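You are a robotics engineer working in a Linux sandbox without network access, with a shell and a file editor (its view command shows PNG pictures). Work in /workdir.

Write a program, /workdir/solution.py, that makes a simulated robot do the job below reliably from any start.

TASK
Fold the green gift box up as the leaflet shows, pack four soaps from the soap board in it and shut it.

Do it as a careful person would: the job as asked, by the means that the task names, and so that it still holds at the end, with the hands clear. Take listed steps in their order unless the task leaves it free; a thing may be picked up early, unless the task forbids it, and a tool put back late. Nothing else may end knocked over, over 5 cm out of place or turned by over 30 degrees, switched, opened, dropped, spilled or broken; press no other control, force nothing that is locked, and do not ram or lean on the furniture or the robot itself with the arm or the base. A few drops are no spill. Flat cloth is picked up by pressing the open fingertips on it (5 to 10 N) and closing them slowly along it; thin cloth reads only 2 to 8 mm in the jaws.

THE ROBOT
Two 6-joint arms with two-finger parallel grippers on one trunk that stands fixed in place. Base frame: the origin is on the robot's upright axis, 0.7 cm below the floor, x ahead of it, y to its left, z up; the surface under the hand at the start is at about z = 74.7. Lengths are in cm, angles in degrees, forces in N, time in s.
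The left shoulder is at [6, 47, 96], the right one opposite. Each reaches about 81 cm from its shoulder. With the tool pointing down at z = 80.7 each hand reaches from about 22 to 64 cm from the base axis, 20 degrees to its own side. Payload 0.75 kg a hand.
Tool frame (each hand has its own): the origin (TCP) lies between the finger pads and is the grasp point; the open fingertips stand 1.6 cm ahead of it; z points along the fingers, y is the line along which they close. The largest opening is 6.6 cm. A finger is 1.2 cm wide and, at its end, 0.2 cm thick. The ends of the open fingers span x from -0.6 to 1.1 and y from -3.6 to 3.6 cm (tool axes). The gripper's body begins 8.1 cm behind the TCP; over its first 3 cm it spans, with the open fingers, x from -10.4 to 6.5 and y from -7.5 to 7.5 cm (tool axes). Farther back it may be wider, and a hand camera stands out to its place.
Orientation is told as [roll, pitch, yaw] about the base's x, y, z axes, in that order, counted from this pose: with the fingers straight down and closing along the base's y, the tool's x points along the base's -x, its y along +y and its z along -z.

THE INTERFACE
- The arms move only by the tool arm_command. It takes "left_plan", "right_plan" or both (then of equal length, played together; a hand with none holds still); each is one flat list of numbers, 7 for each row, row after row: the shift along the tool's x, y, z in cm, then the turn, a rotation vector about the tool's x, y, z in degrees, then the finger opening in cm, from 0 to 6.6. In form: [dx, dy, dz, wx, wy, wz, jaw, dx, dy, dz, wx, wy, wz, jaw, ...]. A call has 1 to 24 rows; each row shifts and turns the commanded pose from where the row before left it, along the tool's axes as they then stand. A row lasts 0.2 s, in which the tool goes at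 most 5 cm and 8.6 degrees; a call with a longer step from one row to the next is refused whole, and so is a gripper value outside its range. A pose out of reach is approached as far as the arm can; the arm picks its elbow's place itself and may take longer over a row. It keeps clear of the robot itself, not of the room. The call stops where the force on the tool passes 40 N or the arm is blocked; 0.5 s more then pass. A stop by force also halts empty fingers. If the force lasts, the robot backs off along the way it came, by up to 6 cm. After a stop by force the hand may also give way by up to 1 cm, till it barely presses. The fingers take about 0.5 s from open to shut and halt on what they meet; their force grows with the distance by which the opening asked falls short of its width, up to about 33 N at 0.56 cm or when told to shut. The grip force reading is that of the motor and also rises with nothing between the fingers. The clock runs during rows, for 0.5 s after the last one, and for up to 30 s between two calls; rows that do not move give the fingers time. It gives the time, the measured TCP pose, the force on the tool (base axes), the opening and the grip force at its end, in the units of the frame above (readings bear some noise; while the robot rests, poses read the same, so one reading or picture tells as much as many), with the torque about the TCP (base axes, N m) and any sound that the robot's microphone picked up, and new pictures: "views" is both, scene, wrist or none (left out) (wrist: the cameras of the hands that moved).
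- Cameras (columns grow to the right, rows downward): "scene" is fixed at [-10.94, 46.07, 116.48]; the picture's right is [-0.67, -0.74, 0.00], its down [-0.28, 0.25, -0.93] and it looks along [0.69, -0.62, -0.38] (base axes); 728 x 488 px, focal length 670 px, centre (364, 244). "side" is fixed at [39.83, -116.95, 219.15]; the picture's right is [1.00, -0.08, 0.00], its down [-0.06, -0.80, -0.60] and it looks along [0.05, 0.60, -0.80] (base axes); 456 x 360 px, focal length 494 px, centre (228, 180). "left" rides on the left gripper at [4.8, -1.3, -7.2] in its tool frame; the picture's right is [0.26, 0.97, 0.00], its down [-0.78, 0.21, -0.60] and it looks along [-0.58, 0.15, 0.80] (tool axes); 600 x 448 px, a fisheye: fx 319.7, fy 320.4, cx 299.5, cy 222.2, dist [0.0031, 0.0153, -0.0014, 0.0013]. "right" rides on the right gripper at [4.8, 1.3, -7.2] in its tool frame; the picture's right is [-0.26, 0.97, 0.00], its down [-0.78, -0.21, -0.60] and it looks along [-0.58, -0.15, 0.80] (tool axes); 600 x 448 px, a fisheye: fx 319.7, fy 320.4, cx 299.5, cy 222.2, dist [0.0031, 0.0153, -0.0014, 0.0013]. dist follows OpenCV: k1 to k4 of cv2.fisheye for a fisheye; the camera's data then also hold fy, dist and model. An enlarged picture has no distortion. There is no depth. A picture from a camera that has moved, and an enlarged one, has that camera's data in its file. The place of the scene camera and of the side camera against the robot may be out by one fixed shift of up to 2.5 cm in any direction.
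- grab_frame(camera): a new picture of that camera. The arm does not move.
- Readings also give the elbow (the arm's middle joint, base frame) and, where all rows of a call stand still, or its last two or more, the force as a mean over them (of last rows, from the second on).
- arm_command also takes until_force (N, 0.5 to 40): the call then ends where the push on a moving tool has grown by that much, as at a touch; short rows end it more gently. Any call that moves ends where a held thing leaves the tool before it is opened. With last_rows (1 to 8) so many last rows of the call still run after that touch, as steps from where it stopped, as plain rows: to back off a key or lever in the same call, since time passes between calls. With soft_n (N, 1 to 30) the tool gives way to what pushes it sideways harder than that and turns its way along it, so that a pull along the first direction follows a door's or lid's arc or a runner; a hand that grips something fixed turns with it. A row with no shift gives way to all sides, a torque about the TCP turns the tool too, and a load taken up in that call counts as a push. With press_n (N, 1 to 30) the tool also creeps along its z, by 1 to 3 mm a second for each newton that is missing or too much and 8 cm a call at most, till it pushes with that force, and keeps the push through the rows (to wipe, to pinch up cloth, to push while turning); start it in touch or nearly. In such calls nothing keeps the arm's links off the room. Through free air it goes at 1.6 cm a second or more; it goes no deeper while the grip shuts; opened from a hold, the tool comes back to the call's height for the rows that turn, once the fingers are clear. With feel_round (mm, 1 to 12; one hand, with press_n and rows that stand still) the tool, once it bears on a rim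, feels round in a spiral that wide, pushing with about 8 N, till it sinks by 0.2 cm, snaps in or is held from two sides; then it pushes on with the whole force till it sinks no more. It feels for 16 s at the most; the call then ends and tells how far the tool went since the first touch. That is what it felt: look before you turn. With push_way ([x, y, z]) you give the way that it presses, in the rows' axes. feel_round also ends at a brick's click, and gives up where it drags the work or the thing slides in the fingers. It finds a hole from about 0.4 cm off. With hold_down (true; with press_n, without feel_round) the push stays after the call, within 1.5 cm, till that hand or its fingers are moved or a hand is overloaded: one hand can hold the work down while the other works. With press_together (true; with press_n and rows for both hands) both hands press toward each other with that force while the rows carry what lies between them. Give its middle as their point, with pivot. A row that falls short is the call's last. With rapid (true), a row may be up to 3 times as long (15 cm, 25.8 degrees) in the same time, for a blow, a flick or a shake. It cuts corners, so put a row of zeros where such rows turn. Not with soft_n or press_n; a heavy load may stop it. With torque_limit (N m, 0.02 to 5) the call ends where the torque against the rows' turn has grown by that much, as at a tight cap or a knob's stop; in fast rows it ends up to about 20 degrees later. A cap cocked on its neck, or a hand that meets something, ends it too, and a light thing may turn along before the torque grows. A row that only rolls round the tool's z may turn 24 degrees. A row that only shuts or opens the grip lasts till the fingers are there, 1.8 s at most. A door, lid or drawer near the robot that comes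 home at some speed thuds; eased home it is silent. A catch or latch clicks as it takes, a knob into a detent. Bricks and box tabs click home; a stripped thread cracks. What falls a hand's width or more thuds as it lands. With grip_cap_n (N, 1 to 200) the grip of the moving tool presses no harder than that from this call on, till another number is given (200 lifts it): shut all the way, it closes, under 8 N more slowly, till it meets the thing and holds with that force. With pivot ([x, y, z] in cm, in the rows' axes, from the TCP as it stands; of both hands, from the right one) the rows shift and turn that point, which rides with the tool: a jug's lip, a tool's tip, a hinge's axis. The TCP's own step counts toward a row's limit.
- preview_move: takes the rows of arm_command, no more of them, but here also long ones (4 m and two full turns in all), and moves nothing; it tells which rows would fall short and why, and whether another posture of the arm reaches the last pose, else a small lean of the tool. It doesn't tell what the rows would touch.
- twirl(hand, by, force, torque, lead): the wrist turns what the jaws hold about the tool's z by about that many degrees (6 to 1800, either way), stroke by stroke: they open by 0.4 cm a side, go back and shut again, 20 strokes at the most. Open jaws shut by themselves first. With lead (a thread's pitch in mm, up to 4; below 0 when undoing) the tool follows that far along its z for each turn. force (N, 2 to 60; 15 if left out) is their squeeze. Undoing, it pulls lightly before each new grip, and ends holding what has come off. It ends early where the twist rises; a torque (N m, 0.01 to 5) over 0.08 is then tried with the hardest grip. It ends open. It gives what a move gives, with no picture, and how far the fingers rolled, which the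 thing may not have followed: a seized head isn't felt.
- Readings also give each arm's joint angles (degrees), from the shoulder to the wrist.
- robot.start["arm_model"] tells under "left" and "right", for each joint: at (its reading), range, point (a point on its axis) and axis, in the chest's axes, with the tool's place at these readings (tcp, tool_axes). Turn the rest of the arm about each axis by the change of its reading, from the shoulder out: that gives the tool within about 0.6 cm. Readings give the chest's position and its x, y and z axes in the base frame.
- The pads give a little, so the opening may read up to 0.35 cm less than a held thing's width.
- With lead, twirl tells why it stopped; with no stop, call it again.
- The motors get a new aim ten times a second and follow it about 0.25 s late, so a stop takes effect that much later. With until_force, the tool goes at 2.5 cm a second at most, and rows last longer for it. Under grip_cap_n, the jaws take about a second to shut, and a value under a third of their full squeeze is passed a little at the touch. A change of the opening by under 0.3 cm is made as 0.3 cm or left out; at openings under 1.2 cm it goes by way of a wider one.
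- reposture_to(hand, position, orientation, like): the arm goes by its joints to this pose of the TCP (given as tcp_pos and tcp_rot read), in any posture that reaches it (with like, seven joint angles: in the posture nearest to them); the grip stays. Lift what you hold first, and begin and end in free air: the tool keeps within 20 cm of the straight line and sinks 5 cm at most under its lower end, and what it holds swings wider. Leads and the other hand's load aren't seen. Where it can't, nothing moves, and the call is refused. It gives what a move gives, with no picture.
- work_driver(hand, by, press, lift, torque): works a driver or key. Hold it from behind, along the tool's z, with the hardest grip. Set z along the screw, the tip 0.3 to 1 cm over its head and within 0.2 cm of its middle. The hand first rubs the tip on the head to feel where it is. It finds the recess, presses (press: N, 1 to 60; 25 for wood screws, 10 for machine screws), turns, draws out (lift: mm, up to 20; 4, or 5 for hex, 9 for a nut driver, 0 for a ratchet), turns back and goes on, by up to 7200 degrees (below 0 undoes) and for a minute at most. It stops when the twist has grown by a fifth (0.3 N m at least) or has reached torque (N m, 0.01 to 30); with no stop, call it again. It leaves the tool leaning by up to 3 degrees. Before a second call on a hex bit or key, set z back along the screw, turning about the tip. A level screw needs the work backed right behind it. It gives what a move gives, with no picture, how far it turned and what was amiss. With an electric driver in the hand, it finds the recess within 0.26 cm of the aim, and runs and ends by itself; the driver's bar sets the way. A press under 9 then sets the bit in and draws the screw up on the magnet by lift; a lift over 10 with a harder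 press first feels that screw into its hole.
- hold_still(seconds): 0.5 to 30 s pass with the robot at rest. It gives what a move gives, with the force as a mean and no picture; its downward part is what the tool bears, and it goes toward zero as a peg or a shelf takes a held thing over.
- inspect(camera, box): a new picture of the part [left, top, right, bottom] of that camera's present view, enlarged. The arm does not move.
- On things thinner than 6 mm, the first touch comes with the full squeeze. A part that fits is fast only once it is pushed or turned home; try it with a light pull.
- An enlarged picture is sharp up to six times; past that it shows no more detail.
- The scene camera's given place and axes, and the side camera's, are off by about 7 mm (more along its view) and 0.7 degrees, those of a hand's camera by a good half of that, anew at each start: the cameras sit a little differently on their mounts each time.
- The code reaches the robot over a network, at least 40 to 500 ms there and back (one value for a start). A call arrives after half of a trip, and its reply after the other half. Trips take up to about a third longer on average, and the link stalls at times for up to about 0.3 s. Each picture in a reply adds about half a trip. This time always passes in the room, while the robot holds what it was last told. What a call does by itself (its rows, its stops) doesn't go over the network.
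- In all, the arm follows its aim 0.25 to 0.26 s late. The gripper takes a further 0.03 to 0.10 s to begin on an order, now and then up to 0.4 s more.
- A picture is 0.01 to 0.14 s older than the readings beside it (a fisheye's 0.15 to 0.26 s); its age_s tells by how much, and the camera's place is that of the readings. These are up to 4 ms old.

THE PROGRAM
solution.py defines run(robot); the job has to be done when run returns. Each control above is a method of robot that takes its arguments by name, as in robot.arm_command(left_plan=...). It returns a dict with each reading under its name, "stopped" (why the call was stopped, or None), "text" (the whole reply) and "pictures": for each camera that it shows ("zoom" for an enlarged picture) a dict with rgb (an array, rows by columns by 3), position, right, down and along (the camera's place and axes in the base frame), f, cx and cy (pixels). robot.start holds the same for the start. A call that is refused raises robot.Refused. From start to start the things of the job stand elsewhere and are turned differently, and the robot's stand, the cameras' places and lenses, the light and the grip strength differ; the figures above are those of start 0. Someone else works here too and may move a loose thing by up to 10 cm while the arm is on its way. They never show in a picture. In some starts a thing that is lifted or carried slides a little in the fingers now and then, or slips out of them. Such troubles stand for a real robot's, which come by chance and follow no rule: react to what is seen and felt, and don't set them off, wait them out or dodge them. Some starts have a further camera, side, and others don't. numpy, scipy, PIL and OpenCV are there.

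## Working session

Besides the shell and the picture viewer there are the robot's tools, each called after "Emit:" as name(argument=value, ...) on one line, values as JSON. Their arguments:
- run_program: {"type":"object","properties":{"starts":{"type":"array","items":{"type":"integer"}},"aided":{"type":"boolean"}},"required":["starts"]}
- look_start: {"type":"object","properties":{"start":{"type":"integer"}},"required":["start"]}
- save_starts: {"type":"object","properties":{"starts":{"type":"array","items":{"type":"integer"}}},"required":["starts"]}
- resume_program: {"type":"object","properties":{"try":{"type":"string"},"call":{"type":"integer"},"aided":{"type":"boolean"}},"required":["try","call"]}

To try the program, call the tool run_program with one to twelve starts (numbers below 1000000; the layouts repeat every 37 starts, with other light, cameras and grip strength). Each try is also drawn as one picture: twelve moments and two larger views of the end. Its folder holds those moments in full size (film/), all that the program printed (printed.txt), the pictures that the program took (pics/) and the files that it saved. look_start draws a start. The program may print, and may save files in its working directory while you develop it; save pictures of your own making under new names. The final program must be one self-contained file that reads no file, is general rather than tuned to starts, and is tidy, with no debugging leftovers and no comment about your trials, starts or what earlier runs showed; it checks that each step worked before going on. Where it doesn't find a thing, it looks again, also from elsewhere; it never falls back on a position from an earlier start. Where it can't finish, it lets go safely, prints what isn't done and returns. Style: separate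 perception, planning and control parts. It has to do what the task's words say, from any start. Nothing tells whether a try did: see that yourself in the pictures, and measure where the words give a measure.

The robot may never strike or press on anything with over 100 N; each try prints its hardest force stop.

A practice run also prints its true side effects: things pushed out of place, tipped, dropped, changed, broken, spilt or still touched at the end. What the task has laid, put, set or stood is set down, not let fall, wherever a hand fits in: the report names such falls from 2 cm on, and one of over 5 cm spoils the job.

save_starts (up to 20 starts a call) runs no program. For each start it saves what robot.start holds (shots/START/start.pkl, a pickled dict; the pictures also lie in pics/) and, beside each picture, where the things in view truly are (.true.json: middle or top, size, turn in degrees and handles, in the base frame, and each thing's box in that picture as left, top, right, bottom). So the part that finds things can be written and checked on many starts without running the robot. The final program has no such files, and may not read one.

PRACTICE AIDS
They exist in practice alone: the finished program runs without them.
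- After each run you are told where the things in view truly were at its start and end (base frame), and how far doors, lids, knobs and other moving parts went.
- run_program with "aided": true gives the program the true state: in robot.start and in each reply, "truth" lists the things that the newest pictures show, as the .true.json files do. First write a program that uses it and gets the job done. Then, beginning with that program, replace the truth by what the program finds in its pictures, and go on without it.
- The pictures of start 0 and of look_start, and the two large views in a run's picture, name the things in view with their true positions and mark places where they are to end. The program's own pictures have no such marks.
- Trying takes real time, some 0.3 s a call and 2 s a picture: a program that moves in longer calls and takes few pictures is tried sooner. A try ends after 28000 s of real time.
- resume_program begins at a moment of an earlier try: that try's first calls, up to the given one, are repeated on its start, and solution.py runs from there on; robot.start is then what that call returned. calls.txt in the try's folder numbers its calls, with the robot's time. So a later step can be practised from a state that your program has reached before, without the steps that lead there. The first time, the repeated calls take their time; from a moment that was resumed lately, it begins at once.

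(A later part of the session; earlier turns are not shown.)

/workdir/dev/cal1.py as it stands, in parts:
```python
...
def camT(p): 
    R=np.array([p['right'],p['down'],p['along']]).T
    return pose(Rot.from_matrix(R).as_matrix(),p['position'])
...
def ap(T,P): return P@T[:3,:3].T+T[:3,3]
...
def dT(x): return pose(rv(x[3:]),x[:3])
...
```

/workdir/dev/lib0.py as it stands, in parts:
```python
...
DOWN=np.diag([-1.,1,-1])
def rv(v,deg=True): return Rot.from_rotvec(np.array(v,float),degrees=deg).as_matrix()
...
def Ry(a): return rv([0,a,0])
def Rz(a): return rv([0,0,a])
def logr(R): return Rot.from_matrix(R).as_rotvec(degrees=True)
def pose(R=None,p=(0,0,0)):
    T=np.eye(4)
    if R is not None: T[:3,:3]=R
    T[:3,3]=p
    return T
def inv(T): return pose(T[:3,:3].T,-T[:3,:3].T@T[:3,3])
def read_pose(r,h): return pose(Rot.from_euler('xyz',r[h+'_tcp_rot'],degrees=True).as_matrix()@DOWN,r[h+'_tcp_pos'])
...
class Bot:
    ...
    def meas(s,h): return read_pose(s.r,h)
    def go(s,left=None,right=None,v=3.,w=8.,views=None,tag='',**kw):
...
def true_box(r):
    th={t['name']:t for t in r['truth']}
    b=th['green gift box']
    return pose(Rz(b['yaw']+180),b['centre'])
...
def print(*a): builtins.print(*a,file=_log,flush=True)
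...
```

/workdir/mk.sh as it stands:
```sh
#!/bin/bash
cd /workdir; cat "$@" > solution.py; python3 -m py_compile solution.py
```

```bash
cd /workdir; cat > dev/cal2.py <<'E'
from cal1 import *
data=pickle.load(open('/workdir/dev/cal1.pkl','rb'))
J=[0,1,3,4,5,6]
def chain(m,q):
    T=np.eye(4);out=[]
    for k,j in enumerate(J):
        a=np.array(m['axis'][j]);p=np.array(m['point'][j])+[0,0,96]
        out.append((T[:3,:3]@a,ap(T,p)))
        R=rv(a*(q[k]-m['at'][j]));T=T@pose(R,p-R@p)
    return T@pose(np.array(m['tool_axes']).T,np.array(m['tcp'])+[0,0,96]),out
for d in sorted(set(x['d'] for x in data)):
    D=[x for x in data if x['d']==d]; m=D[0]['r']['arm_model']['right']
    D=[x for x in D if x['n']>90 and x['e']<.2]
    rows={};Y=[];fe=[]
    for x in D:
        q=np.array(x['r']['right_joint angles'])[J];T,ax=chain(m,q);M=read_pose(x['r'],'right');fe.append(np.r_[T[:3,3]-M[:3,3],logr(T[:3,:3]@M[:3,:3].T)])
        Tt=x['C']@inv(inv(M)@camT(x['p']))
        Y.append(np.r_[Tt[:3,3]-M[:3,3],logr(Tt[:3,:3]@M[:3,:3].T)*.25])
        Jm=np.array([np.r_[np.cross(a,M[:3,3]-p)*np.pi/180,a*.25] for a,p in ax]).T
        masses=[(ap(M,np.array([-2.5,0,-11.])),.75,6),(ax[4][1],.4,4),(ax[3][1]*.6+ax[2][1]*.4,.5,3),(ax[2][1]*.7+.3*ax[1][1],.8,2)]
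        tq=np.array([sum(np.cross(c-p,[0,0,-9.8*ms])@a/100 for c,ms,n in masses if k<n) for k,(a,p) in enumerate(ax)])
        Z=np.zeros((3,3));R=M[:3,:3]
        f=dict(off=Jm,mount=np.block([[R,Z],[Z,R*.25]]),grav=Jm*tq,back=Jm*np.tanh(tq/.02),gain=Jm*(q-np.array(m['at'])[J])/57,sin=np.c_[Jm*np.sin(np.radians(q)),Jm*np.cos(np.radians(q))],
           base=np.c_[np.r_[np.eye(3),Z],np.array([np.r_[np.cross(a,M[:3,3]-[6,-47,85])*np.pi/180,a*.25] for a in np.eye(3)]).T],
           link=np.array([np.r_[(ax[k+1][1]-ax[k][1])/20,0,0,0] for k in (1,2)]).T)
        for k in f: rows.setdefault(k,[]).append(f[k])
    Y=np.concatenate(Y);print(d,len(D),'fk',np.abs(fe).max(0))
    for ks in (['off','mount'],['off','mount','base'],['off','mount','base','grav'],['off','mount','base','back'],['off','mount','base','grav','back'],['off','mount','base','grav','gain'],['off','mount','base','grav','back','sin','link']):
        A=np.hstack([np.vstack(rows[k]) for k in ks]);w=np.linalg.solve(A.T@A+.003*np.eye(A.shape[1]),A.T@Y)
        e=(Y-A@w).reshape(-1,6)*[1,1,1,4,4,4]
        print(ks,e.std(0))
        if ks[-1]=='back' and len(ks)==5: print(w.reshape(-1,6))
E
cd dev; python3 cal2.py; grep -v box ../runs/005_start4/log.txt | sed -n '2~4p' | cut -c1-130
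```

```text
runs/005_start27 26 fk [0.03 0.06 0.05 0.1  0.1  0.13]
['off', 'mount'] [0.06 0.04 0.03 0.12 0.13 0.09]
['off', 'mount', 'base'] [0.05 0.04 0.04 0.06 0.13 0.08]
['off', 'mount', 'base', 'grav'] [0.05 0.04 0.04 0.06 0.13 0.08]
['off', 'mount', 'base', 'back'] [0.05 0.04 0.04 0.06 0.13 0.08]
['off', 'mount', 'base', 'grav', 'back'] [0.05 0.04 0.04 0.06 0.13 0.08]
[[ 0.51 -0.06  0.16 -3.3  -0.62  1.48]
 [-0.6   0.09  0.09 -0.33 -0.19  1.47]
 [-0.04  0.18 -0.2   0.04 -0.18  0.51]
 [ 0.    0.02 -0.05  0.28  0.16  0.19]
 [ 0.   -0.06  0.16 -0.02 -0.03 -0.01]]
['off', 'mount', 'base', 'grav', 'gain'] [0.05 0.04 0.04 0.06 0.13 0.09]
['off', 'mount', 'base', 'grav', 'back', 'sin', 'link'] [0.04 0.04 0.04 0.07 0.13 0.07]
runs/005_start4 29 fk [0.06 0.07 0.07 0.1  0.12 0.14]
['off', 'mount'] [0.16 0.17 0.07 0.12 0.19 0.14]
['off', 'mount', 'base'] [0.17 0.09 0.04 0.07 0.1  0.15]
['off', 'mount', 'base', 'grav'] [0.16 0.09 0.04 0.07 0.1  0.16]
['off', 'mount', 'base', 'back'] [0.16 0.09 0.04 0.07 0.1  0.15]
['off', 'mount', 'base', 'grav', 'back'] [0.16 0.09 0.04 0.07 0.1  0.15]
[[-0.27  0.27 -0.37  1.22  2.58 -1.35]
 [-0.26 -0.39  0.3  -0.17 -0.06 -1.06]
 [ 0.6  -0.22 -0.23  0.44 -0.24 -0.27]
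 [ 0.    0.01  0.01  0.36  0.29  0.22]
 [ 0.    0.27 -0.37 -0.1  -0.    0.04]]
['off', 'mount', 'base', 'grav', 'gain'] [0.13 0.07 0.04 0.08 0.08 0.21]
['off', 'mount', 'base', 'grav', 'back', 'sin', 'link'] [0.12 0.08 0.03 0.1  0.1  0.13]
2  r p [41.35  1.13 86.4 ] e [0.03 0.28 0.91] er [ 0.8 -0.5 -0.1] F [0.9, 2.2, 3.1] gap 6.6 0.1
6  r p [ 35.04 -22.78  91.68] e [-0.1   0.16 -0.47] er [ 0.1  0.7 -0.2] F [4.8, 5.6, -1.3] gap 6.6 0.0
10  r p [ 33.11 -13.48  89.58] e [0.1  0.02 0.63] er [ 0.9 -0.3 -0. ] F [-5.2, -7.7, 0.2] gap 6.6 0.0
14  r p [35.31 -3.6  92.  ] e [ 0.04 -0.18  0.58] er [ 0.3 -0.1 -0. ] F [-4.4, -8.0, -0.4] gap 6.6 0.2
18  r p [ 35.87 -31.75  91.47] e [0.07 0.17 0.47] er [ 1.3 -0.4  0.6] F [-0.7, 0.4, 2.6] gap 6.6 0.1
22  r p [ 44.73 -30.47  93.39] e [-0.07 -0.02  0.41] er [ 1.2 -0.1  0.4] F [-7.2, -4.3, -0.9] gap 6.6 0.0
26  r p [ 34.36 -10.18  88.69] e [ 0.1  -0.28  0.61] er [ 0.3 -0.1 -0.2] F [-6.1, -6.1, 0.5] gap 6.6 0.0
30  r p [ 42.58 -27.81  87.03] e [-0.21  0.22 -1.01] er [0.2 1.5 0.6] F [8.5, 4.6, -1.7] gap 6.6 0.0
34  r p [ 42.99 -14.92  85.29] e [-0.35  0.11  0.54] er [0.6 0.1 0.3] F [-6.4, -3.6, 0.7] gap 6.6 0.0
38  r p [ 47.22 -18.58  86.  ] e [-0.34  0.13 -1.15] er [-0.1  1.5 -0.3] F [6.8, 5.7, -2.4] gap 6.6 0.1
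42  r p [42.75 -8.32 90.39] e [ 0.08 -0.1   0.75] er [ 1.1 -0.  -0.3] F [-6.9, -11.2, -1.3] gap 6.6 0.1
46  r p [44.31 -6.   88.59] e [ 0.14 11.09  2.39] er [10.4 -0.7 80. ] F [12.5, 9.3, -1.0] gap 6.6 0.0
50  r p [ 49.96 -17.57  92.36] e [16.11  6.7   2.28] er [11.1 -3.4 80. ] F [-8.0, -7.9, -1.3] gap 6.6 0.0
54  r p [ 41.25 -11.53  88.37] e [6.44 2.71 2.89] er [ 5.1  2.2 65. ] F [2.8, 2.1, 1.2] gap 6.6 0.1
58  r p [ 45.58 -14.58  87.45] e [11.63  4.87  2.52] er [ 5.2  2.2 64.8] F [-5.7, -3.8, 1.2] gap 6.6 0.0
```

```bash
cd /workdir; cat > dev/cal3.py <<'E'
from cal1 import *
import re
exec(open('/workdir/dev/cal2.py').read().split('for d in sorted')[0])
def ik(m,T,q):
    q=q.copy()
    for _ in range(8):
        M,ax=chain(m,q);Jm=np.array([np.r_[np.cross(a,M[:3,3]-p)*np.pi/180,a] for a,p in ax]).T
        q+=np.linalg.solve(Jm,np.r_[T[:3,3]-M[:3,3],logr(T[:3,:3]@M[:3,:3].T)])
    return q
for d in ('runs/005_start4','runs/005_start27'):
    rs=[pickle.load(open(f,'rb')) for f in sorted(glob.glob('/workdir/'+d+'/s*.pkl'))]
    m=rs[0]['arm_model']['right'];B=true_box(rs[0]);rng=np.random.default_rng(1);C=[]
    for i in range(1,31):
        while True:
            p=(B@[rng.uniform(-10,6),rng.uniform(-25,10),rng.uniform(9,20),1])[:3]
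            R=rv([*rng.uniform(-25,25,2),0])@Rz(rng.uniform(-60,140))@Ry(15)@DOWN
            w=p-20*R[:,2]
            if 28<np.linalg.norm((w-[6,-47,96])[:2]) and np.linalg.norm(w-[6,-47,96])<58 and w[0]<B[0,3]+10 and p[0]>28: break
        C.append(pose(R,p))
    S=read_pose(rs[0],'right');print(d,rs[0]['right_tcp_rot'],rs[0]['right_tcp_pos'])
    n=22 if '4' in d[-1] else 30
    Q=[];TAU=[]
    for r in rs[1:n+1]:
        M=read_pose(r,'right');q=ik(m,M,np.array(r['right_joint angles'])[J]);Q.append(q);ax=chain(m,q)[1]
        TAU.append([np.cross(a,M[:3,3]-p)@r['right_wrist_force']/100+a@r['right_moment'] for a,p in ax])
    Q=np.array(Q);TAU=np.array(TAU)
    def E(x): 
        D=pose(None,S[:3,3])@dT(x)@pose(None,-S[:3,3])
        return np.array([q-ik(m,D@c,q) for q,c in zip(Q,C)])
    o=least_squares(lambda x:(E(x[:6])-TAU*x[6:12]).ravel(),np.zeros(12),loss='soft_l1',f_scale=.2);print(o.x,o.fun.reshape(-1,6).std(0))
    print(np.c_[E(o.x[:6]*0),E(o.x[:6]),TAU][:12])
E
cd dev; python3 cal3.py
```

```text
Still running in the background as job /tmp/bash_jobs.1000/3eb7682c5be8 (pid 1638).
```

```bash
kill -- -$(cat /tmp/bash_jobs.1000/3eb7682c5be8/pid); cd /workdir/dev; python3 - <<'E'
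s=open('cal3.py').read()
s=s.replace("    o=least_squares(lambda x:(E(","    E0=E(np.zeros(6));EJ=np.stack([(E(e*.1)-E0)*10 for e in np.eye(6)],-1);E=lambda x:E0+EJ@x\n    o=least_squares(lambda x:(E(")
open('cal3.py','w').write(s)
E
timeout 100 python3 cal3.py; grep -v box ../runs/005_start27/log.txt | sed -n '2~2p' | awk '{print}' | cut -c1-90 | awk -F'er' '{print $2}' | cut -d']' -f1 | tr '\n' ' '
```

```text
runs/005_start4 [-0.8, 0.5, 0.1] [35.36, -0.18, 95.28]
[ 0.04  0.04 -0.    0.36  0.   -0.01  0.17  0.21  0.11 -0.37  0.02  1.06] [0.14 1.22 0.24 0.24 0.3  0.35]
[[ 0.13 -0.76 -0.21  0.1  -0.04  0.23  0.17 -0.81 -0.17 -0.19  0.22  0.4   0.34 -1.87 -1.39  0.28 -0.34  0.04]
 [-0.3   1.51 -0.06  0.33 -0.67 -0.49 -0.25  1.51 -0.09  0.13 -0.33 -0.45 -0.38 -0.26 -2.9  -0.21 -2.63  0.02]
 [-0.03  0.68 -0.13  0.62 -0.24 -0.01  0.05  0.62 -0.27  0.46  0.26 -0.04  0.4   0.34 -1.86 -0.16 -1.3  -0.01]
 [-0.23  0.53  0.08  1.04  0.04 -0.74 -0.13  0.36 -0.08  0.66  0.54 -0.48 -0.06 -0.33 -2.63 -0.01 -1.49  0.04]
 [-0.16 -0.97  0.16  0.13 -0.17 -0.16 -0.11 -0.99  0.17 -0.04  0.17 -0.16 -0.28  0.36  2.16  0.24  1.46 -0.02]
 [ 0.06  1.32 -0.41  0.57  0.24 -0.28  0.15  1.28 -0.58  0.32  0.7  -0.2   0.37  0.04 -2.41 -0.07 -1.72  0.01]
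 [-0.16 -0.79  0.2   0.11  0.25 -0.23 -0.09 -0.74  0.08 -0.03  0.66 -0.25 -0.44  0.62  2.62  0.2   1.85 -0.01]
 [-0.12  1.17  0.28  0.55 -0.72 -1.3  -0.04  0.98  0.14  0.28 -0.34 -0.95 -0.26  0.34 -1.92  0.22 -1.63  0.  ]
 [-0.13 -0.48 -0.24  0.67  0.34 -1.18 -0.07 -0.73 -0.34  0.39  0.69 -0.83  0.26 -0.72 -0.17  0.22  0.45  0.02]
 [-0.24 -0.93  0.23  0.41  0.14 -0.29 -0.15 -0.95  0.07  0.06  0.57 -0.02  0.07  0.57  2.5  -0.07  1.4   0.  ]
 [-0.35 -0.88  0.39  0.78 -0.31 -0.98 -0.26 -0.98  0.23  0.5   0.14 -0.89 -0.43  0.43  2.32  0.    1.39 -0.02]
 [-0.38 -1.3   0.06  0.62 -0.21 -0.16 -0.33 -1.41  0.04  0.38  0.18 -0.15 -0.17 -1.01 -0.62 -0.21  0.21  0.05]]
runs/005_start27 [-0.5, 0.7, 0.0] [37.03, -19.29, 100.58]
[ 0.01 -0.03  0.13  0.29  0.05 -0.02  0.16  0.53  0.2   0.12 -0.09  1.56] [0.23 1.03 0.25 0.35 0.36 0.35]
[[ 0.26 -0.93  0.04 -0.33  0.11  0.35  0.31 -0.78  0.04 -0.66  0.03  0.56  0.18 -1.21 -0.77  0.15  0.05 -0.02]
 [-0.24  1.19 -0.02  0.36 -0.61 -0.36 -0.17  1.36 -0.01  0.07 -0.61 -0.15 -0.23  0.27 -2.39 -0.22 -1.81 -0.02]
 [ 0.11  1.07 -0.88  0.85  0.44 -0.13  0.25  1.17 -0.87  0.53  0.54  0.14  0.82 -0.12 -2.44 -0.1  -1.34  0.05]
 [-0.35 -0.95  0.41  0.26 -0.08 -0.36 -0.29 -0.77  0.42 -0.    0.   -0.21 -0.99  0.11  2.28  0.4   1.42 -0.01]
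 [ 0.23  1.46 -0.34  0.89  0.18 -0.36  0.36  1.44 -0.34  0.54  0.15 -0.08  0.26  0.74 -1.2   0.05 -1.25 -0.05]
 [-0.39 -0.72  0.21  0.02 -0.02 -0.34 -0.34 -0.53  0.22 -0.17  0.03 -0.16 -0.96  0.27  2.5   0.15  1.25 -0.01]
 [ 0.06  1.55  0.42  0.45  0.14 -0.17  0.18  1.61  0.42  0.16  0.17  0.07  0.23  1.61  1.14  0.26  0.08 -0.01]
 [-0.2   0.27 -0.46  0.2   0.65 -0.34 -0.11  0.48 -0.45 -0.11  0.69 -0.09 -0.2  -0.35 -2.23 -0.33 -1.03  0.01]
 [-0.48 -0.48  0.39  0.3   0.05 -1.09 -0.37 -0.53  0.39  0.1   0.01 -0.89  0.35  0.35  2.46 -0.04  1.14 -0.02]
 [-0.16 -0.43  0.47  0.62  0.31 -1.04 -0.08 -0.5   0.46  0.42  0.28 -0.85  0.44  0.34  2.13  0.02  1.22  0.  ]
 [-0.62  1.22 -0.66  0.56  0.65 -0.63 -0.48  1.33 -0.65  0.18  0.57 -0.33 -0.33  0.11 -1.85  0.12 -1.04  0.03]
 [-0.32 -0.8   0.21  0.58  0.   -0.08 -0.25 -0.68  0.21  0.34  0.07  0.07 -0.94 -0.17  1.89  0.23  1.67  0.04]]
 [ 0.2 -0.7  0.1  [-0.1  0.7 -0.   [ 0.3  0.8 -0.4  [ 0.4 -0.1 -0.1  [0.7 1.3 0.1  [ 0.4 -0.2 -0.1  [-0.2  2.2 -0.   [-0.4  0.3 -0.2  [ 0.8 -0.2  0.3  [1.2 0.  0.4  [-0.1  1.2 -0.2  [ 0.7 -0.2 -0.5  [0.2 1.7 0.3  [ 0.3  0.6 -0.2  [-0.6  0.9 -0.2  [ 0.3 -0.3  0.3  [-0.1  1.5 -0.4  [-0.9  1.4  0.2  [ 0.2  0.8 -0.2  [ 0.1 -0.3 -0.5  [-0.2  0.9  0.4  [-0.  -0.6 -0.2  [ 0.   1.4 -0.1  [ 0.5 -0.2 -0.5  [-0.5 -0.   0.4  [ 0.6 -1.3  0.2  [0.2 1.2 0.2  [ 0.4 -0.5 -0.3  [ 0.5  0.6 -0.1  [-0.  -0.4 -0.  
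```

```bash
cd /workdir
cat >> dev/lib0.py <<'E'
J=[0,1,3,4,5,6]
def ap(T,P): return np.asarray(P)@T[:3,:3].T+T[:3,3]
def chain(m,q):
    T=np.eye(4);out=[]
    for k,j in enumerate(J):
        a=np.array(m['axis'][j]);p=np.array(m['point'][j])+[0,0,96]
        out.append((T[:3,:3]@a,ap(T,p)))
        R=rv(a*(q[k]-m['at'][j]));T=T@pose(R,p-R@p)
    return T@pose(Rot.from_matrix(np.array(m['tool_axes']).T).as_matrix(),np.array(m['tcp'])+[0,0,96]),out
def ik(m,T,q):
    q=q.copy()
    for _ in range(8):
        M,ax=chain(m,q);Jm=np.array([np.r_[np.cross(a,M[:3,3]-p)*np.pi/180,a] for a,p in ax]).T
        q+=np.clip(np.linalg.solve(Jm,np.r_[T[:3,3]-M[:3,3],logr(T[:3,:3]@M[:3,:3].T)]),-30,30)
    return q
E
cat > dev/e.py <<'E'
def run(robot):
    b=Bot(robot); B=true_box(robot.start); m=robot.start['arm_model']['right']
    T=pose(Rz(20)@DOWN,ap(B,[0,-10,8]))
    b.go(right=(T,0.));q0=ik(m,T,np.array(b.r['right_joint angles'])[J])
    def rep(q): print('Q',q-q0,ik(m,b.meas('right'),q)-q,b.r['right_wrist_force'],b.r['right_moment'],b.meas('right')[:3,3])
    for d in (0,1,2,3,4,3.6,3.2,2.8,2.4,2,1.6,1.2,1.2,.8,.4,0,-1,-2,-1.6,-1.2,-.8,-.4,0,.4,.8,1.2,2):
        q=q0+d;b.go(right=(chain(m,q)[0],0.));rep(q)
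    b.r=robot.hold_still(seconds=3);rep(q)
    for z in (4,3.5,3,2.5,2,1.5,1,.5,0,-.5,-1,-.5,0,.5,1,1.5,2,2.5,3,3.5):
        T=pose(Rz(20)@DOWN,ap(B,[0,-10,z]));b.go(right=(T,0.));print('Z',z,T[2,3]);rep(ik(m,T,q))
    b.go(right=(pose(Rz(20)@DOWN,ap(B,[0,-10,-2])),0.),until_force=4);print(b.r['text'])
    b.go(right=(b.cmd['right'],0.)); b.go(right=(b.cmd['right']@pose(None,[0,0,-5]),0.))
    b.go(right=(pose(Rz(20)@DOWN,[50,3,85]),0.));print(b.r['text'],list(b.r))
E
./mk.sh dev/lib0.py dev/e.py
```

```text
(no output)
```

Emit:
run_program(starts=[4], aided=true)

```text
start 4: the program ran to its end; ended at 71 s after 53 calls; force stops 0; side effects: none; picture: runs/006_start4/film.png
truly, at the start (base frame, cm): green gift box middle [42.7, -7.5, 74.9], turned 177.0 degrees; soap middle [38.5, 33.1, 76.6], turned -148.0 degrees; green gift box inside top [42.7, -7.6, 75.1], turned 177.0 degrees; soap middle [47.3, 20.7, 76.6], turned -147.0 degrees; soap middle [42.3, 26.4, 76.6], turned -144.0 degrees; soap middle [33.5, 38.8, 76.6], turned -143.0 degrees; green gift box right front ear middle [30.9, 4.0, 74.9], turned to -0.0 degrees (shut 90.0, open 0.0); green gift box right side middle [30.3, -6.8, 74.9], turned to 0.0 degrees (shut 90.0, open 0.0); green gift box front wall middle [43.3, 3.4, 74.9], turned to -0.0 degrees (shut 90.0, open 0.0); green gift box wall top middle [43.5, 6.5, 74.9], turned to -0.0 degrees (shut 90.0, open 0.0); green gift box inner wall middle [43.7, 9.6, 74.9], turned to -0.0 degrees (shut 90.0, open 0.0); green gift box right back ear middle [29.7, -17.5, 74.9], turned to 0.0 degrees (shut 90.0, open 0.0); green gift box back wall middle [42.0, -18.4, 74.9], turned to -0.0 degrees (shut 90.0, open 0.0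); green gift box left front ear middle [55.7, 2.5, 74.9], turned to -0.0 degrees (shut 90.0, open 0.0); green gift box left side middle [55.1, -8.2, 74.9], turned to 0.0 degrees (shut 90.0, open 0.0); soap board middle [40.4, 29.7, 75.2], turned -145.0 degrees
truly, at the end (base frame, cm): green gift box middle [42.7, -7.4, 74.9], turned 177.0 degrees; soap middle [38.5, 33.1, 76.6], turned -148.0 degrees; green gift box inside top [42.7, -7.6, 75.1], turned 177.0 degrees; soap middle [47.3, 20.7, 76.6], turned -147.0 degrees; soap middle [42.3, 26.4, 76.6], turned -144.0 degrees; soap middle [33.5, 38.8, 76.6], turned -143.0 degrees; green gift box left side middle [55.1, -8.2, 74.9], turned to 0.0 degrees (shut 90.0, open 0.0); green gift box front wall middle [43.4, 3.5, 74.9], turned to 0.0 degrees (shut 90.0, open 0.0); green gift box left front ear middle [55.7, 2.6, 74.9], turned to -0.0 degrees (shut 90.0, open 0.0); green gift box wall top middle [43.6, 6.6, 74.9], turned to -0.0 degrees (shut 90.0, open 0.0); green gift box back wall middle [42.1, -18.3, 74.9], turned to -0.0 degrees (shut 90.0, open 0.0); green gift box inner wall middle [43.7, 9.6, 74.9], turned to -0.0 degrees (shut 90.0, open 0.0); green gift box left back ear middle [54.5, -18.9, 74.9], turned to 0.0 degrees (shut 90.0, open 0.0); green gift box right side middle [30.3, -6.7, 74.9], turned to 0.0 degrees (shut 90.0, open 0.0); green gift box right front ear middle [31.0, 4.1, 74.9], turned to -0.0 degrees (shut 90.0, open 0.0); green gift box right back ear middle [29.7, -17.4, 74.9], turned to 0.0 degrees (shut 90.0, open 0.0)
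truly, parts that move: green gift box right front ear turns from 90 (shut) to 0 (open) degrees: -0 at the start, -0 to -0 on the way, -0 at the end; green gift box right side turns from 90 (shut) to 0 (open) degrees: 0 at the start, 0 to 0 on the way, 0 at the end; green gift box front wall turns from 90 (shut) to 0 (open) degrees: -0 at the start, -0 to -0 on the way, 0 at the end; green gift box wall top turns from 90 (shut) to 0 (open) degrees: -0 at the start, -0 to -0 on the way, -0 at the end; green gift box inner wall turns from 90 (shut) to 0 (open) degrees: -0 at the start, -0 to -0 on the way, -0 at the end; green gift box right back ear turns from 90 (shut) to 0 (open) degrees: 0 at the start, 0 to 0 on the way, 0 at the end; green gift box back wall turns from 90 (shut) to 0 (open) degrees: -0 at the start, -0 to -0 on the way, -0 at the end; green gift box left front ear turns from 90 (shut) to 0 (open) degrees: -0 at the start, -0 to -0 on the way, -0 at the end
```

```bash
cd /workdir; L=$(ls -d runs/* | tail -1)/log.txt; grep -E '^(Q|Z)' $L | sed -E 's/^Q \[ *([-0-9.]+)[^]]*\]/\1/' | awk '/^Z/{printf "%s ",$3;next}1' | cut -c1-150; grep -v -E '^(Q|Z|   |left|chest)' $L | tail -n +50 | cut -c1-300
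```

```text
0. [-0.08  1.    0.2   0.53 -0.19 -0.26] [5.4, 5.6, -2.1] [-0.07, 0.11, -0.05] [ 41.89 -17.6   82.  ]
1. [-0.44  0.05 -0.31  0.49 -0.12 -0.7 ] [3.3, 3.6, -0.8] [0.05, -0.1, 0.01] [ 40.84 -17.42  81.76]
2. [-0.36 -0.91 -0.03  0.41 -0.59 -0.71] [1.1, 0.9, 1.5] [0.01, -0.1, 0.06] [ 39.34 -17.21  81.22]
3. [-0.34 -1.14 -0.06  0.39 -0.55 -0.75] [0.6, -0.1, 1.8] [0.04, -0.1, 0.06] [ 37.71 -17.18  80.29]
4. [-0.19 -1.18  0.01  0.56 -0.61 -0.72] [0.9, 0.5, 2.1] [0.11, -0.12, 0.04] [ 35.92 -17.16  79.25]
3.6 [ 0.13 -0.73  0.4   0.72 -0.05 -0.09] [-4.9, -4.2, 1.8] [0.06, 0.0, -0.02] [ 35.96 -17.3   79.22]
3.2 [ 0.23 -0.31  0.53  0.6  -0.09 -0.21] [-4.2, -3.2, 0.1] [-0.04, 0.16, -0.03] [ 36.46 -17.36  79.27]
2.8 [ 0.07 -0.04  0.82  0.76 -0.24 -0.22] [-2.1, -1.8, -1.3] [-0.08, 0.13, 0.0] [ 37.02 -17.52  79.37]
2.4 [ 0.23  0.45  0.5   0.52  0.03 -0.3 ] [-2.4, -1.2, -2.1] [-0.1, 0.15, -0.01] [ 37.64 -17.47  79.55]
2. [ 0.23  0.83  0.54  0.52  0.08 -0.08] [-1.2, 0.1, -3.0] [-0.04, 0.05, -0.05] [ 38.2  -17.55  79.68]
1.6 [ 0.2   1.2   0.23  0.79  0.27 -0.01] [0.6, -0.1, -3.1] [-0.04, 0.08, -0.03] [ 38.85 -17.47  79.96]
1.2 [ 0.22  1.4   0.35  0.67  0.25 -0.21] [-0.9, 0.6, -3.4] [-0.03, 0.1, -0.03] [ 39.44 -17.56  80.21]
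1.2 [ 0.19  1.32  0.36  0.63  0.22 -0.21] [0.9, 1.7, -2.9] [-0.08, 0.12, -0.05] [ 39.48 -17.57  80.26]
0.8 [0.19 1.39 0.32 0.65 0.34 0.01] [0.6, -0.3, -3.7] [-0.04, 0.14, -0.01] [ 40.12 -17.59  80.69]
0.4 [ 0.11  1.13  0.64  0.71 -0.02 -0.38] [0.1, 1.4, -3.8] [-0.09, 0.14, -0.02] [ 40.81 -17.65  81.22]
0. [ 0.15  1.35  0.54  0.78 -0.01 -0.16] [-0.1, -0.1, -3.7] [0.07, 0.0, -0.06] [ 41.44 -17.63  81.57]
-1. [ 0.16  1.51  0.43  0.67  0.2  -0.07] [0.5, 0.9, -3.6] [-0.06, 0.14, -0.06] [ 43.07 -17.78  82.74]
-2. [ 0.15  1.37  0.69  0.73 -0.01 -0.1 ] [0.4, 0.3, -3.9] [-0.07, 0.14, -0.05] [ 44.64 -17.97  84.06]
-1.6 [-0.26  0.92  0.22  0.52 -0.44 -0.62] [3.7, 2.5, -1.8] [0.06, -0.09, 0.0] [ 44.66 -17.89  84.14]
-1.2 [-0.18  0.59 -0.15  0.25 -0.47 -0.5 ] [4.1, 3.4, -2.1] [0.08, -0.12, 0.05] [ 44.26 -17.64  84.05]
-0.8 [-0.24  0.18  0.06  0.32 -0.44 -0.51] [1.0, 1.3, -1.5] [0.03, -0.12, 0.04] [ 43.6  -17.63  83.76]
-0.4 [-0.25 -0.13 -0.13  0.45 -0.34 -0.68] [2.9, 2.4, 0.0] [0.06, -0.08, 0.07] [ 43.05 -17.45  83.58]
0. [-0.11 -0.61 -0.27  0.43 -0.2  -0.33] [0.8, 0.3, 1.0] [0.07, -0.11, 0.0] [ 42.44 -17.22  83.52]
0.4 [-0.07 -0.98 -0.18  0.37 -0.28 -0.36] [0.6, 0.8, 1.4] [0.08, -0.14, 0.01] [ 41.82 -17.13  83.27]
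0.8 [-0.24 -1.06 -0.21  0.55 -0.28 -0.42] [0.7, 0.1, 1.1] [0.04, -0.17, 0.05] [ 41.25 -17.13  82.85]
1.2 [-0.18 -1.24  0.08  0.46 -0.61 -0.53] [0.5, 0.1, 1.4] [0.1, -0.16, 0.01] [ 40.57 -17.1   82.38]
2. [-0.26 -1.04 -0.24  0.29 -0.54 -0.54] [-0.3, -0.3, 0.6] [0.06, -0.14, 0.06] [ 39.42 -17.08  81.41]
2. [-0.25 -1.08 -0.02  0.33 -0.62 -0.56] [0.0, -0.1, 1.6] [0.05, -0.15, 0.08] [ 39.33 -17.13  81.35]
78.9 0. [ 0.27 -0.99  0.36  0.47  0.49  0.1 ] [-5.0, -3.1, 1.9] [-0.08, 0.12, -0.05] [ 41.86 -17.29  79.55]
78.4 0. [ 0.24 -0.91  0.19  0.43  0.49 -0.02] [-6.3, -4.4, 1.9] [-0.07, 0.12, -0.06] [ 41.96 -17.26  79.06]
77.9 0. [ 0.19 -0.98  0.05  0.43  0.39 -0.07] [-4.2, -2.5, 2.2] [-0.15, 0.13, 0.01] [ 42.11 -17.19  78.68]
77.4 0. [ 0.22 -0.92  0.07  0.39  0.21 -0.02] [-2.9, -2.7, 2.2] [-0.11, 0.09, 0.01] [ 42.13 -17.16  78.12]
76.9 0. [ 0.18 -1.    0.12  0.47  0.12 -0.11] [-2.4, -1.1, 2.5] [-0.09, 0.13, -0.03] [ 42.16 -17.14  77.67]
76.4 0. [ 0.22 -0.92  0.03  0.39  0.25 -0.03] [-3.4, -1.8, 2.1] [-0.12, 0.11, 0.07] [ 42.15 -17.14  77.14]
75.9 0. [ 0.2  -0.94 -0.03  0.4   0.33 -0.05] [-2.1, -1.9, 3.5] [-0.14, 0.11, -0.01] [ 42.18 -17.13  76.68]
75.4 0. [ 0.19 -1.54  0.02  0.44  0.66 -0.09] [-7.1, -5.6, 10.7] [-0.16, 0.18, 0.02] [ 42.23 -17.09  76.65]
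74.9 0. [ 0.2  -2.16  0.01  0.47  1.07 -0.11] [-8.6, -7.1, 17.4] [-0.28, 0.25, 0.0] [ 42.29 -17.02  76.66]
74.4 0. [ 0.21 -2.73 -0.01  0.43  1.25 -0.07] [-10.5, -9.6, 22.5] [-0.26, 0.3, 0.0] [ 42.42 -16.92  76.64]
73.9 0. [ 0.21 -3.34 -0.06  0.41  1.27 -0.07] [-12.8, -10.5, 27.8] [-0.32, 0.43, 0.04] [ 42.62 -16.76  76.66]
74.4 0. [ 0.18 -2.73 -0.05  0.5   0.53 -0.16] [-8.6, -7.5, 26.2] [-0.09, 0.16, 0.01] [ 42.64 -16.75  76.66]
74.9 0. [ 0.17 -2.08 -0.17  0.54  0.09 -0.09] [-4.5, -4.7, 17.3] [0.02, -0.05, -0.01] [ 42.63 -16.75  76.68]
75.4 0. [ 0.18 -1.48 -0.17  0.54 -0.51 -0.08] [-2.3, -2.0, 10.8] [0.09, -0.14, 0.03] [ 42.62 -16.75  76.69]
75.9 0. [ 0.19 -0.86 -0.19  0.5  -0.56 -0.05] [-0.4, 0.1, 3.6] [0.1, -0.12, -0.02] [ 42.48 -16.87  76.69]
76.4 0. [ 0.18 -0.2  -0.28  0.56 -0.41 -0.08] [0.8, 1.1, 1.0] [0.12, -0.12, 0.0] [ 42.3  -17.    76.68]
76.9 0. [ 0.2   0.39 -0.28  0.53 -0.14 -0.14] [1.1, 1.0, -1.2] [0.1, -0.1, 0.0] [ 42.07 -17.18  76.7 ]
77.4 0. [ 0.19  0.94 -0.21  0.54 -0.14 -0.14] [3.5, 3.4, -3.1] [0.12, -0.12, -0.01] [ 41.89 -17.33  76.72]
77.9 0. [ 0.22  1.57 -0.24  0.51 -0.2  -0.1 ] [3.9, 4.3, -4.0] [0.08, -0.13, 0.01] [ 41.76 -17.42  76.72]
78.4 0. [ 0.19  1.41 -0.04  0.46 -0.33 -0.09] [4.7, 3.8, -4.6] [0.07, -0.12, 0.02] [ 41.76 -17.46  77.27]
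49  r p [ 42.18 -17.26  76.69] e [0.   0.23 3.79] er [0.4 0.1 0. ] F [-0.4, 0.5, -1.0] gap 0.0 24.3
clock: 65.5
right_tcp_pos: [42.18, -17.26, 76.69]
right_tcp_rot: [0.4, 0.0, 20.0]
right_wrist_force: [-0.4, 0.5, -1.0]
right_moment: [0.06, -0.15, 0.02]
right_finger_gap: 0.0
right_finger_force: 24.3
right_joint angles: [39.2, 39.0, 0.0, 90.1, 0.5, 50.8, 18.9]
right_elbow: [24.2, -32.08, 115.6]
right joints allow a turn about the tool's z of: [150.0, -190.0]
stopped in row 2 (right hand): the force on the tool changed by as much as was asked; the commanded pose now lies on the row's line, as far along as the tool got
50  r p [ 42.24 -17.32  76.71] e [0.06 0.17 3.81] er [0.4 0.1 0. ] F [2.3, 3.0, -1.9] gap 0.0 24.8
51  r p [ 41.86 -17.58  80.67] e [-0.32 -0.09  2.77] er [-0.5  1.5  0.1] F [-0.3, 0.3, -2.9] gap 0.0 24.8
52  r p [47.37 -4.13 87.08] e [-2.63 -7.13  2.08] er [0.6 0.2 0.1] F [-6.0, -5.8, 0.5] gap 0.0 25.1
clock: 70.4
right_tcp_pos: [47.37, -4.13, 87.08]
right_tcp_rot: [0.6, 0.0, 20.1]
right_wrist_force: [-6.0, -5.8, 0.5]
right_moment: [0.13, -0.08, 0.02]
right_finger_gap: 0.0
right_finger_force: 25.1
right_joint angles: [45.8, 65.5, 0.0, 16.7, 0.6, 97.5, 25.7]
right_elbow: [26.7, -25.61, 103.01]
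right hand out of reach, approached as far as the arm can: row 6 (row 6: the arm is stretched; short by 2.2 cm and 0.0 degrees)
right joints allow a turn about the tool's z of: [150.0, -200.0]
```

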